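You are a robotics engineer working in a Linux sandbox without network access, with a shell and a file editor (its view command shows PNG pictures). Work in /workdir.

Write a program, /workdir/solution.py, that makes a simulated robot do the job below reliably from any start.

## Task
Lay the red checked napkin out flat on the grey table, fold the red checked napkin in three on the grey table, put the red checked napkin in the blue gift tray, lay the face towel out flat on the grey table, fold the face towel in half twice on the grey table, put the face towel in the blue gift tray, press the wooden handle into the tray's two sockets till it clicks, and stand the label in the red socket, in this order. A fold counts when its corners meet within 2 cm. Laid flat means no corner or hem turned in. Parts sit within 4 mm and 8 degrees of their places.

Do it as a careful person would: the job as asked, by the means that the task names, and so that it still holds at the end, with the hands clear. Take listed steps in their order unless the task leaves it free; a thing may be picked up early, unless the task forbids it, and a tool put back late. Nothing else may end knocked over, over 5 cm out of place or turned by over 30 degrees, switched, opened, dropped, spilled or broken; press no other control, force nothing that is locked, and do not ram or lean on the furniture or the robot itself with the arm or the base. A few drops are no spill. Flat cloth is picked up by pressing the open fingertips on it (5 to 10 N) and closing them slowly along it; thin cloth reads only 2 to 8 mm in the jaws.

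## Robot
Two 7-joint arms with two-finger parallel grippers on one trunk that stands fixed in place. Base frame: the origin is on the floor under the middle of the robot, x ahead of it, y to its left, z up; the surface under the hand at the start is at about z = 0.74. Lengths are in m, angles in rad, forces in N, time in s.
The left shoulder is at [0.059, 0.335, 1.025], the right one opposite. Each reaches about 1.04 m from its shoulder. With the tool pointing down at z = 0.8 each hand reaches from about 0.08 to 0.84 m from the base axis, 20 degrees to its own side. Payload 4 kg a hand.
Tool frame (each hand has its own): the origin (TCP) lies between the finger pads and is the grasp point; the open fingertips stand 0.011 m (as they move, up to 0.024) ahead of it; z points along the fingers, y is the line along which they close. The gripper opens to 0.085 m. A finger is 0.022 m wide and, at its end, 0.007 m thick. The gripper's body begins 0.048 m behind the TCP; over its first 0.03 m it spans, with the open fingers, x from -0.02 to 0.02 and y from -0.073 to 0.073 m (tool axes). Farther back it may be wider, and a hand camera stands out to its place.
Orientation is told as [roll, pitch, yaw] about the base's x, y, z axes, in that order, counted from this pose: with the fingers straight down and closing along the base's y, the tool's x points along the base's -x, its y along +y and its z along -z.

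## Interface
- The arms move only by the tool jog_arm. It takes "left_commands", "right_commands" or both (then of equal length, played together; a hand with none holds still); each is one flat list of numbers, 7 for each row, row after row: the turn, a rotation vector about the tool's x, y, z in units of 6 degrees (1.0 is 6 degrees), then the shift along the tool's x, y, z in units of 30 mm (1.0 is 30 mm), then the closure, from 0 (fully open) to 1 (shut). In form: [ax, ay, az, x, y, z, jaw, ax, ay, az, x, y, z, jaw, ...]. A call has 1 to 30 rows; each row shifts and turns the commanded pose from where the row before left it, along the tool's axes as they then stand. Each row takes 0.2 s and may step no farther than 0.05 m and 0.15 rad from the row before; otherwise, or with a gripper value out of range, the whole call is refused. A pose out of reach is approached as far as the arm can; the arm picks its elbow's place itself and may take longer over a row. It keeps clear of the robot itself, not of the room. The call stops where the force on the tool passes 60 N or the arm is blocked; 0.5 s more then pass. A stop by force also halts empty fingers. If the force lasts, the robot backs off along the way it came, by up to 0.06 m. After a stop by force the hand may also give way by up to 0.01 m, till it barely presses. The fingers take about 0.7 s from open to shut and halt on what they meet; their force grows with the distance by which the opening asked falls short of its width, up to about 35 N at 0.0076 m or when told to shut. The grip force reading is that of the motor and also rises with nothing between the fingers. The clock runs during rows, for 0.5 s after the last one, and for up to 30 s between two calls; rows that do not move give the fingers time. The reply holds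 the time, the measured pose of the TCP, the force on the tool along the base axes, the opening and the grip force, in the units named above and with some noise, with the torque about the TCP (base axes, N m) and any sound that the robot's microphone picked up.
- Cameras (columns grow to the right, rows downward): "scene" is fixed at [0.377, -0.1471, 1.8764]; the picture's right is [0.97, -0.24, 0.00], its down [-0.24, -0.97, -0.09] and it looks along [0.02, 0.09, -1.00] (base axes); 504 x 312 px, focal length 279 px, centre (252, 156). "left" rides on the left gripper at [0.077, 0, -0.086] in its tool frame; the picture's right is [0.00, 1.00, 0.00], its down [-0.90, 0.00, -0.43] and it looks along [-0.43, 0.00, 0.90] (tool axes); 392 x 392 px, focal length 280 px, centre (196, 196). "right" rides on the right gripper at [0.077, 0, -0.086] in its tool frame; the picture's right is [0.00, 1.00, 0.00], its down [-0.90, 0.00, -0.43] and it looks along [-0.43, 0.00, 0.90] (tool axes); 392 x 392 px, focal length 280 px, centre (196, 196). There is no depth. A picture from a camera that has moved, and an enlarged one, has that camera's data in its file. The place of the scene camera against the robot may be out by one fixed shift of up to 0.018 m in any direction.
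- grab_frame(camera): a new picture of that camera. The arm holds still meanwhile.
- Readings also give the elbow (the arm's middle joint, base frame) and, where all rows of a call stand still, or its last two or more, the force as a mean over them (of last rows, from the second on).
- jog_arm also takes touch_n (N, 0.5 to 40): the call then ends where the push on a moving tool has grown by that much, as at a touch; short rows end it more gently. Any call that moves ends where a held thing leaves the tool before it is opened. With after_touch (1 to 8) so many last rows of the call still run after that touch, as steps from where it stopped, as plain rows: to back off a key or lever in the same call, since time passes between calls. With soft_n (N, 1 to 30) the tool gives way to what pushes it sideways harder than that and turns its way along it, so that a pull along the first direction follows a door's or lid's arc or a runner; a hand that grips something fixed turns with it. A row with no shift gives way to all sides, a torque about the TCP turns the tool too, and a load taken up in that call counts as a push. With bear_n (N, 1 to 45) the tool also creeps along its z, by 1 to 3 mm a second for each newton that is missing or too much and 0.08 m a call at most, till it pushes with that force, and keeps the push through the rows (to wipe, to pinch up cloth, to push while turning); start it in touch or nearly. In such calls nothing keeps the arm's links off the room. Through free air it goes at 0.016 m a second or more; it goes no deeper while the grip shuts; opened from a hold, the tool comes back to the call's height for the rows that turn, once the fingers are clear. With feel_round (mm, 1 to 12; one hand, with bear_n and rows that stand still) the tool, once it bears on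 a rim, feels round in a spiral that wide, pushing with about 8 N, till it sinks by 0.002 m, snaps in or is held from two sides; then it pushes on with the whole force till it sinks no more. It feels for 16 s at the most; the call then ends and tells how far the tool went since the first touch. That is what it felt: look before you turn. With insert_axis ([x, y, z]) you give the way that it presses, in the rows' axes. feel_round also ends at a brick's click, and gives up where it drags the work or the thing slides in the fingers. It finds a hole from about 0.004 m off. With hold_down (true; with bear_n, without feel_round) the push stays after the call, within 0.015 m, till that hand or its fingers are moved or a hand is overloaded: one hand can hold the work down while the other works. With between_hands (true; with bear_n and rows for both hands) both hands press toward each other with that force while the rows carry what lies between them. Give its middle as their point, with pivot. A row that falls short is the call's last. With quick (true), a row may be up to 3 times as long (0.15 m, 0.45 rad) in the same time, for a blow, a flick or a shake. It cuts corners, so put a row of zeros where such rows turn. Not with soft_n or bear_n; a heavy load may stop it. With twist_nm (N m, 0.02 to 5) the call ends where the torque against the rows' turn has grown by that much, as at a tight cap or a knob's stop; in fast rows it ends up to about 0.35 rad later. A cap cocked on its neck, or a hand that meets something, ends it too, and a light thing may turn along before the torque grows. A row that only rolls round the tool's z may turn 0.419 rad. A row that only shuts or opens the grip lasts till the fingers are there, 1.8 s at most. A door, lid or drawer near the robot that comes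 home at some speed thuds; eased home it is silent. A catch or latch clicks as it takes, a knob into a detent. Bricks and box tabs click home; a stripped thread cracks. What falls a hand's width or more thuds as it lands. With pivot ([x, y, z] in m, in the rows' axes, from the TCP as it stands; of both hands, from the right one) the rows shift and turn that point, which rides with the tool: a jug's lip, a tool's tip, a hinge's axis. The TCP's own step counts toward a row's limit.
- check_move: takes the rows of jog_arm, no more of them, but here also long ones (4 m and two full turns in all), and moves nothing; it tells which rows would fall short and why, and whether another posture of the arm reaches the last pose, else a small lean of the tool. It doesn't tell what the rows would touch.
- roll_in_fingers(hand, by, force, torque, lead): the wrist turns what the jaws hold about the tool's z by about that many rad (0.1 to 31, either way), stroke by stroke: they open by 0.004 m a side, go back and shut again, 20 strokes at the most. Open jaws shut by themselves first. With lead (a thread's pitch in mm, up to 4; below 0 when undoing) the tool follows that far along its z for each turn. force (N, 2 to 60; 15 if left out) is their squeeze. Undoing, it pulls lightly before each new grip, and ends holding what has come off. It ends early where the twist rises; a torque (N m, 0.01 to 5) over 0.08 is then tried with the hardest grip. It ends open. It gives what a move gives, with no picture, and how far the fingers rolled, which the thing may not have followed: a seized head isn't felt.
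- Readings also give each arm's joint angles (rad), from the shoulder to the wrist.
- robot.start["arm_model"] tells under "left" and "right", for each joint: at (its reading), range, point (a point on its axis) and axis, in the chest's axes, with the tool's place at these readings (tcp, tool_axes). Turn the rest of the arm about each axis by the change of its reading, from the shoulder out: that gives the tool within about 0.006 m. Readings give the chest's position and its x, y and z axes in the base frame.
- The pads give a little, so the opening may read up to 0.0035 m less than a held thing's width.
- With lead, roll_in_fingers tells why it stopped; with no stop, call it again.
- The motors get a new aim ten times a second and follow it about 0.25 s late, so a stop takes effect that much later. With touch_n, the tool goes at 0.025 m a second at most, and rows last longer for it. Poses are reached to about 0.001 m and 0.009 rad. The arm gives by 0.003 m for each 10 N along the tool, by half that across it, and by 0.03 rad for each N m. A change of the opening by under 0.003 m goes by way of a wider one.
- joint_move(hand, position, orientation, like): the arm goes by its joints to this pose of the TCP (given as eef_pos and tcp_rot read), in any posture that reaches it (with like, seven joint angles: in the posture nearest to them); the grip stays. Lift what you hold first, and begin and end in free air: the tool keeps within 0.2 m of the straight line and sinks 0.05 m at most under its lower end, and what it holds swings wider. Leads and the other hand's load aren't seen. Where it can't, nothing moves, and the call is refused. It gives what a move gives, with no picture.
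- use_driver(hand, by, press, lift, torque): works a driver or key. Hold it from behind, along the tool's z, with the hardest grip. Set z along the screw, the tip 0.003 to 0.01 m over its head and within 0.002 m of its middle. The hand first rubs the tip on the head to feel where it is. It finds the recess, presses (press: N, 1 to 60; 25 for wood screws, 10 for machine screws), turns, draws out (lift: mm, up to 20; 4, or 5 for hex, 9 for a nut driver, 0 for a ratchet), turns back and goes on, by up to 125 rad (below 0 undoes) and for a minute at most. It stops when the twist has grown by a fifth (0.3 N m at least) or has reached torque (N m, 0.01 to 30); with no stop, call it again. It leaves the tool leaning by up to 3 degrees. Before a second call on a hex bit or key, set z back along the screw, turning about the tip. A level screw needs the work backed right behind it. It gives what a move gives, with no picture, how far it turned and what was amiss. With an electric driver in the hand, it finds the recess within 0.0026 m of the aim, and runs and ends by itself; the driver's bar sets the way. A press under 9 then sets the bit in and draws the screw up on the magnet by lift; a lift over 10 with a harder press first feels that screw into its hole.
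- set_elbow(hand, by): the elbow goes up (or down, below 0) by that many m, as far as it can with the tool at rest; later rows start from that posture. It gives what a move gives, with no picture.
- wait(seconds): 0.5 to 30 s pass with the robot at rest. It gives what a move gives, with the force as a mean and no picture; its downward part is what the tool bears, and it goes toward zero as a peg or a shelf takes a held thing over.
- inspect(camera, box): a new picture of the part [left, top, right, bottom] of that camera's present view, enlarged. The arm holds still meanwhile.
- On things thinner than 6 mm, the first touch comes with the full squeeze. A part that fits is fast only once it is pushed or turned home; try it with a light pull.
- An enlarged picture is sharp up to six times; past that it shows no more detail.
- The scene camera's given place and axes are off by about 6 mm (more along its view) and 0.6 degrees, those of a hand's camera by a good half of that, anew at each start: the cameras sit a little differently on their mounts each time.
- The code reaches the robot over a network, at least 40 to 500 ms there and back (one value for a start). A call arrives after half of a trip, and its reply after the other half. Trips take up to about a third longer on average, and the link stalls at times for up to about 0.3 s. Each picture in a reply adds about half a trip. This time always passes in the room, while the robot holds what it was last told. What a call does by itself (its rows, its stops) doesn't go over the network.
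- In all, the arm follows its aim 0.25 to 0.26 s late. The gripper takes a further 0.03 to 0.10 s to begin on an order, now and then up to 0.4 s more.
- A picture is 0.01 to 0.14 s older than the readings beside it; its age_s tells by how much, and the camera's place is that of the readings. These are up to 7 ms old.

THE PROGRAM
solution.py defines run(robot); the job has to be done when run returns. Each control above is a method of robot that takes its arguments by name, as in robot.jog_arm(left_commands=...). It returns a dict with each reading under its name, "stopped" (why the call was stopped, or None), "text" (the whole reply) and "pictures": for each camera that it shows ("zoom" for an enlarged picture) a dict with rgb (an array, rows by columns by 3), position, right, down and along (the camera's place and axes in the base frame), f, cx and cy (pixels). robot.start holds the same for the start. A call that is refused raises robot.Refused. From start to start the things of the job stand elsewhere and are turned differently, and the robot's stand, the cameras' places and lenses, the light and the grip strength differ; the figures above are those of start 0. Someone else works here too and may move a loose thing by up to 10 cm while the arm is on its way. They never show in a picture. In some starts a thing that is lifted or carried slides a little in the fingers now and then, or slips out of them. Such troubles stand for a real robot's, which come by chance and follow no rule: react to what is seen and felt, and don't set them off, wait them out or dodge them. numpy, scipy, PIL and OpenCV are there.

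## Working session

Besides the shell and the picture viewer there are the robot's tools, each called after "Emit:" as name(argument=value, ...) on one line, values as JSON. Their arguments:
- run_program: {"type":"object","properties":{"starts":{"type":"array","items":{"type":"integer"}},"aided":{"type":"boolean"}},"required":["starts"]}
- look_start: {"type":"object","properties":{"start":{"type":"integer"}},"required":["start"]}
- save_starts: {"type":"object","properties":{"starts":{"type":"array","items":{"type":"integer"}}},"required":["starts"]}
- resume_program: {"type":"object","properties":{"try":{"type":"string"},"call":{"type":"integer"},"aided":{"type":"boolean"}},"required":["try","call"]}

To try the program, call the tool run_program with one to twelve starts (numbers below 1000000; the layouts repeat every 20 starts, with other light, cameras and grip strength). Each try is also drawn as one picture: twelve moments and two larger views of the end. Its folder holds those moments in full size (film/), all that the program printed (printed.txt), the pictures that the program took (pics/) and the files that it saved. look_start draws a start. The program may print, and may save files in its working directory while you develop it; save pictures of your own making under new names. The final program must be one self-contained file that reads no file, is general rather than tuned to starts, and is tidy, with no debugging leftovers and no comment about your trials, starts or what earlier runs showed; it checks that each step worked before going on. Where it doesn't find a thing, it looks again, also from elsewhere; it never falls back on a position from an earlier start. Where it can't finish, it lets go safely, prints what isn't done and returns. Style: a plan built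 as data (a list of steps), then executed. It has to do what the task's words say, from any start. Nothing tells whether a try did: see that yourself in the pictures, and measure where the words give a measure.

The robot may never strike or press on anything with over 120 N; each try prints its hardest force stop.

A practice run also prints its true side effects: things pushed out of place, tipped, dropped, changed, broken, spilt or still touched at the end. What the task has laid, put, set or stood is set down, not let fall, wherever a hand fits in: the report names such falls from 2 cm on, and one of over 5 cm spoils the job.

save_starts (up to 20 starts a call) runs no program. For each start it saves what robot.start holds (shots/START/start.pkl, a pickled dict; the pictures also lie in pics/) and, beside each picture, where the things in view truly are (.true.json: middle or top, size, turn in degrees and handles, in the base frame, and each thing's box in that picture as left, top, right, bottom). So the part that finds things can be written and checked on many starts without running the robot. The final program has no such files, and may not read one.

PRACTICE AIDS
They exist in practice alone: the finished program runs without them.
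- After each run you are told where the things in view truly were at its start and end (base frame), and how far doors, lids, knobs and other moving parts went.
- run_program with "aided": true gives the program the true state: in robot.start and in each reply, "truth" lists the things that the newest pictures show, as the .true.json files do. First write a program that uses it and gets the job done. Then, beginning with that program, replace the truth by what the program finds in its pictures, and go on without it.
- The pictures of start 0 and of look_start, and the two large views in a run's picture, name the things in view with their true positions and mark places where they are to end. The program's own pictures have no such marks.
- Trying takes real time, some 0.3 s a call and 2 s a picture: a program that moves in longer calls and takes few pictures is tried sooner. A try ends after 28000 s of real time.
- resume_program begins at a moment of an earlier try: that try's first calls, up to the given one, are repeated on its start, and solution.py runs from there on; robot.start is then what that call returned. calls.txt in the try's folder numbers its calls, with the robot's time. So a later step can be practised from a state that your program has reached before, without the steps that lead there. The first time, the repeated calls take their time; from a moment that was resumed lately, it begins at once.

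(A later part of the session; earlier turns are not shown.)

View /workdir/runs/038_start232/film.png

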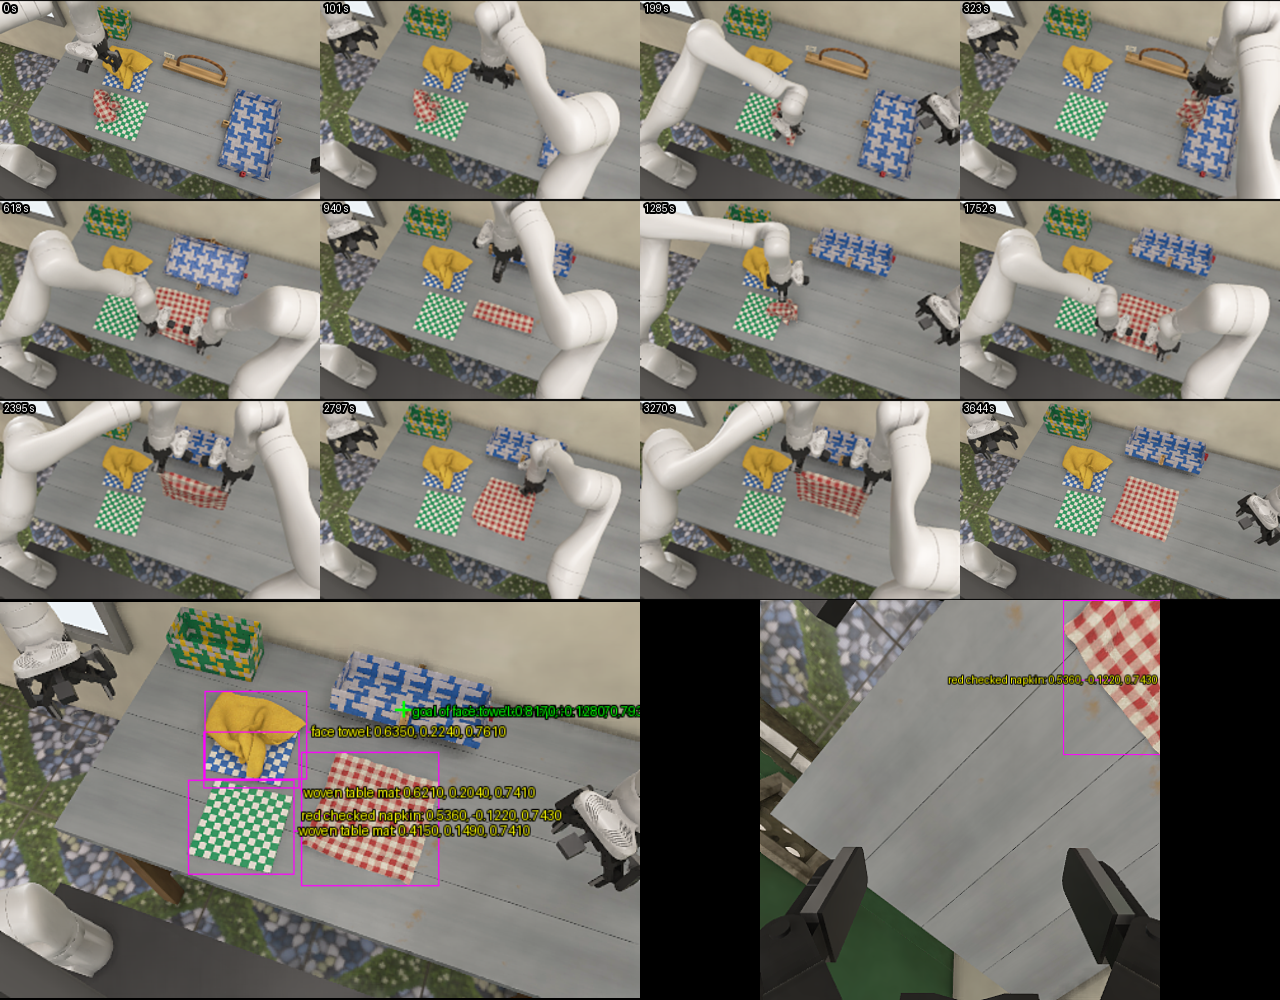

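View /workdir/tmp/m2.png

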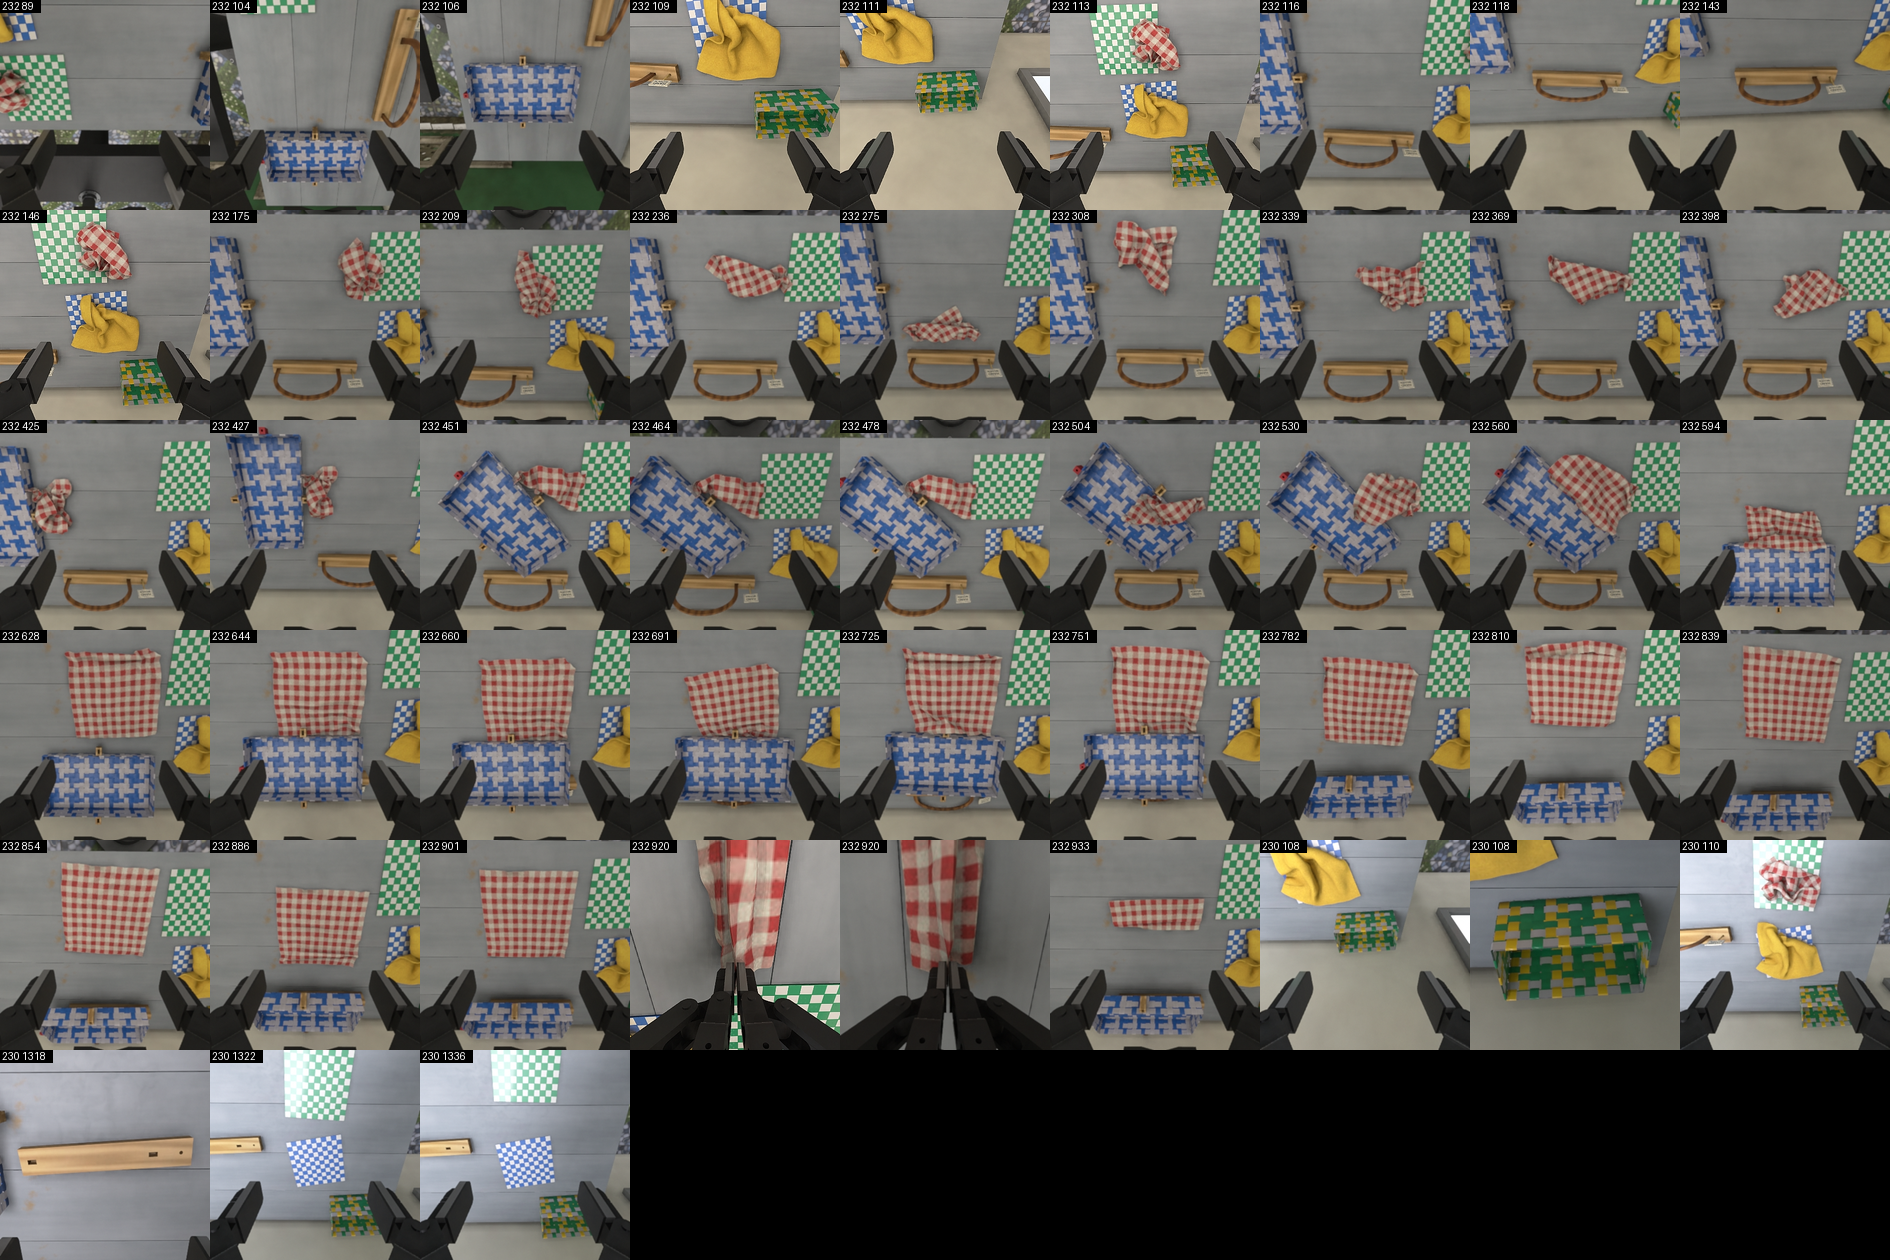

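View /workdir/tmp/m3.png

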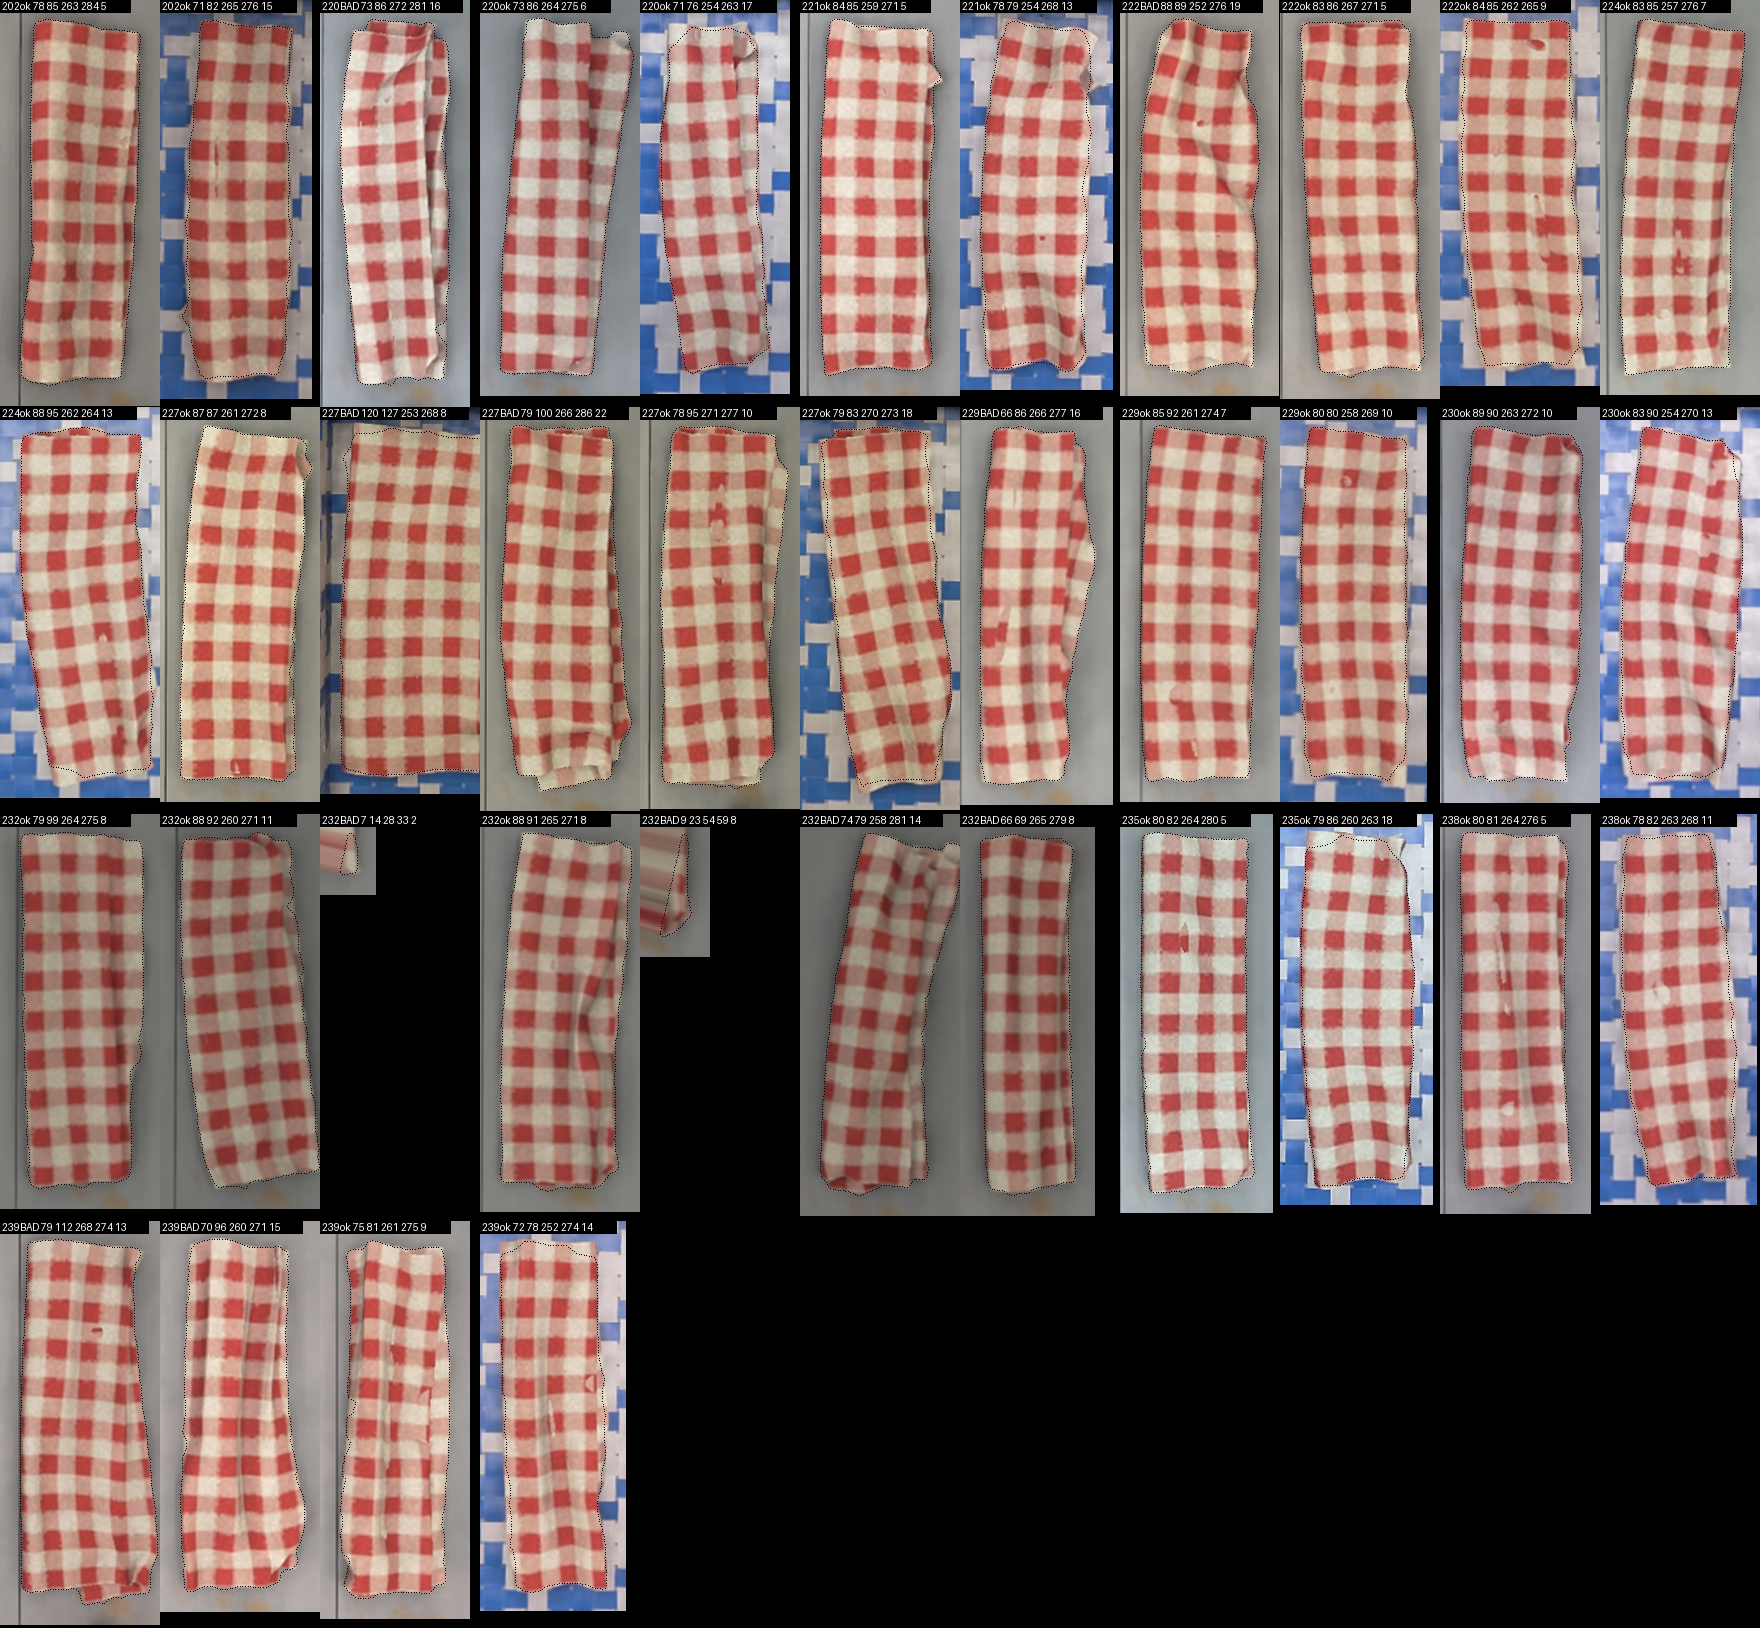

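View /workdir/tmp/m.png

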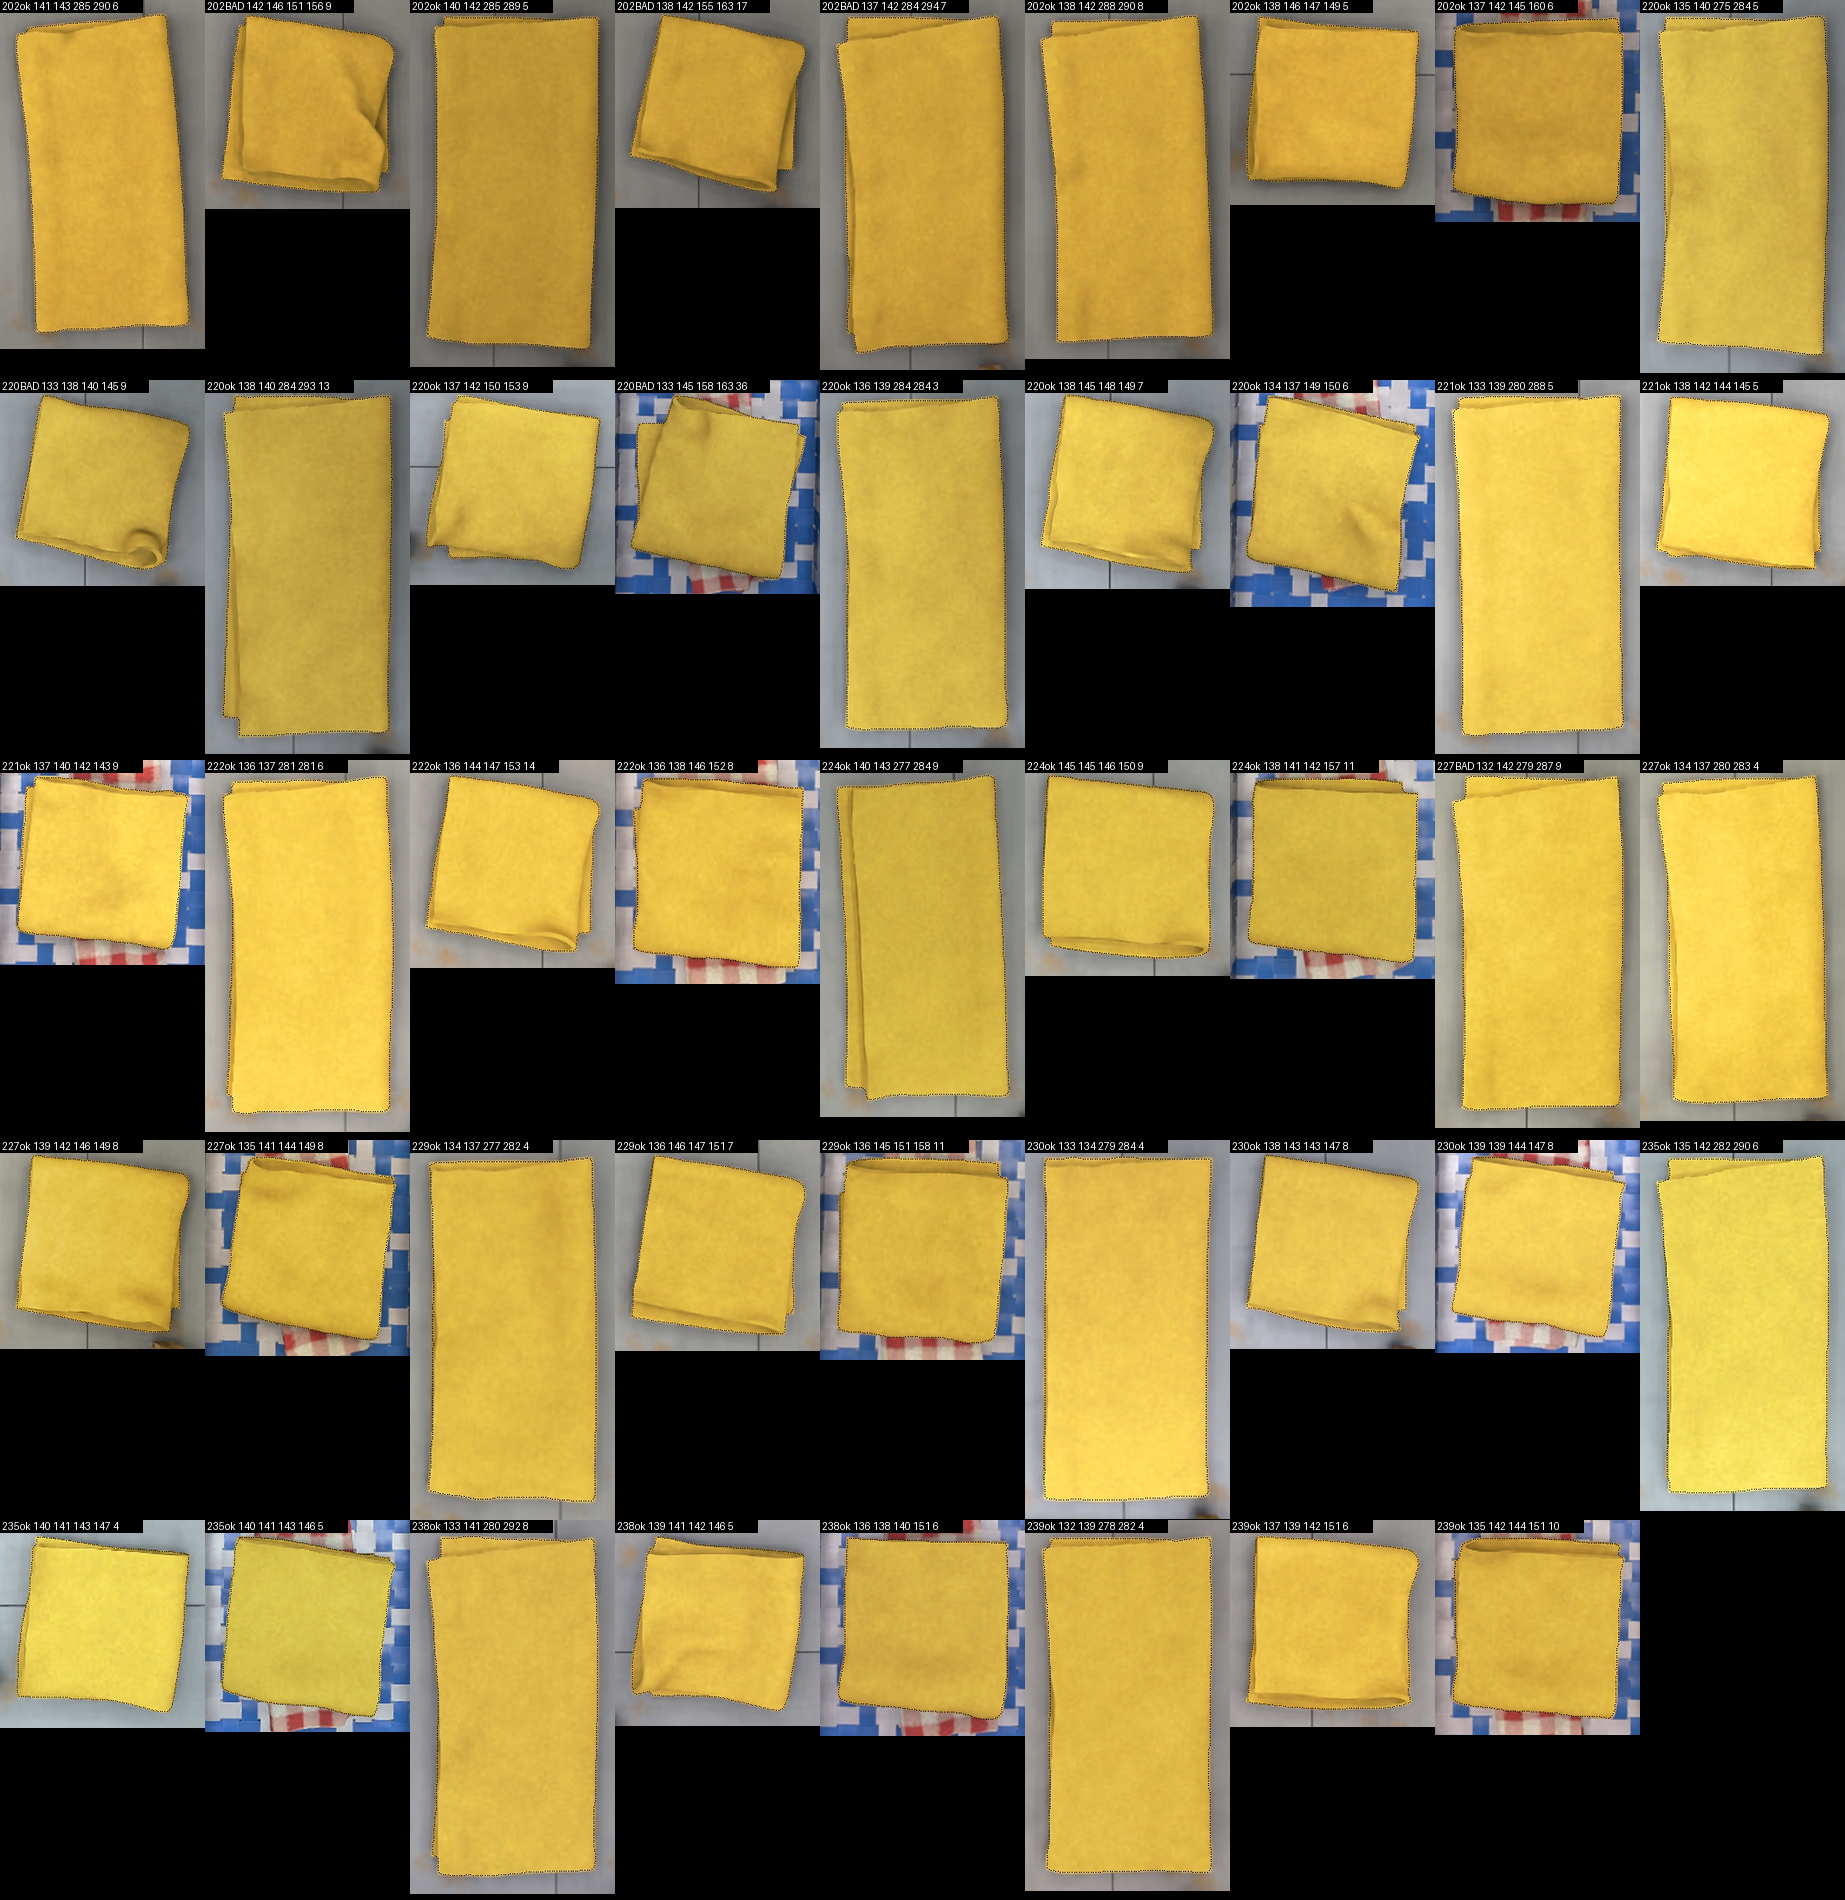

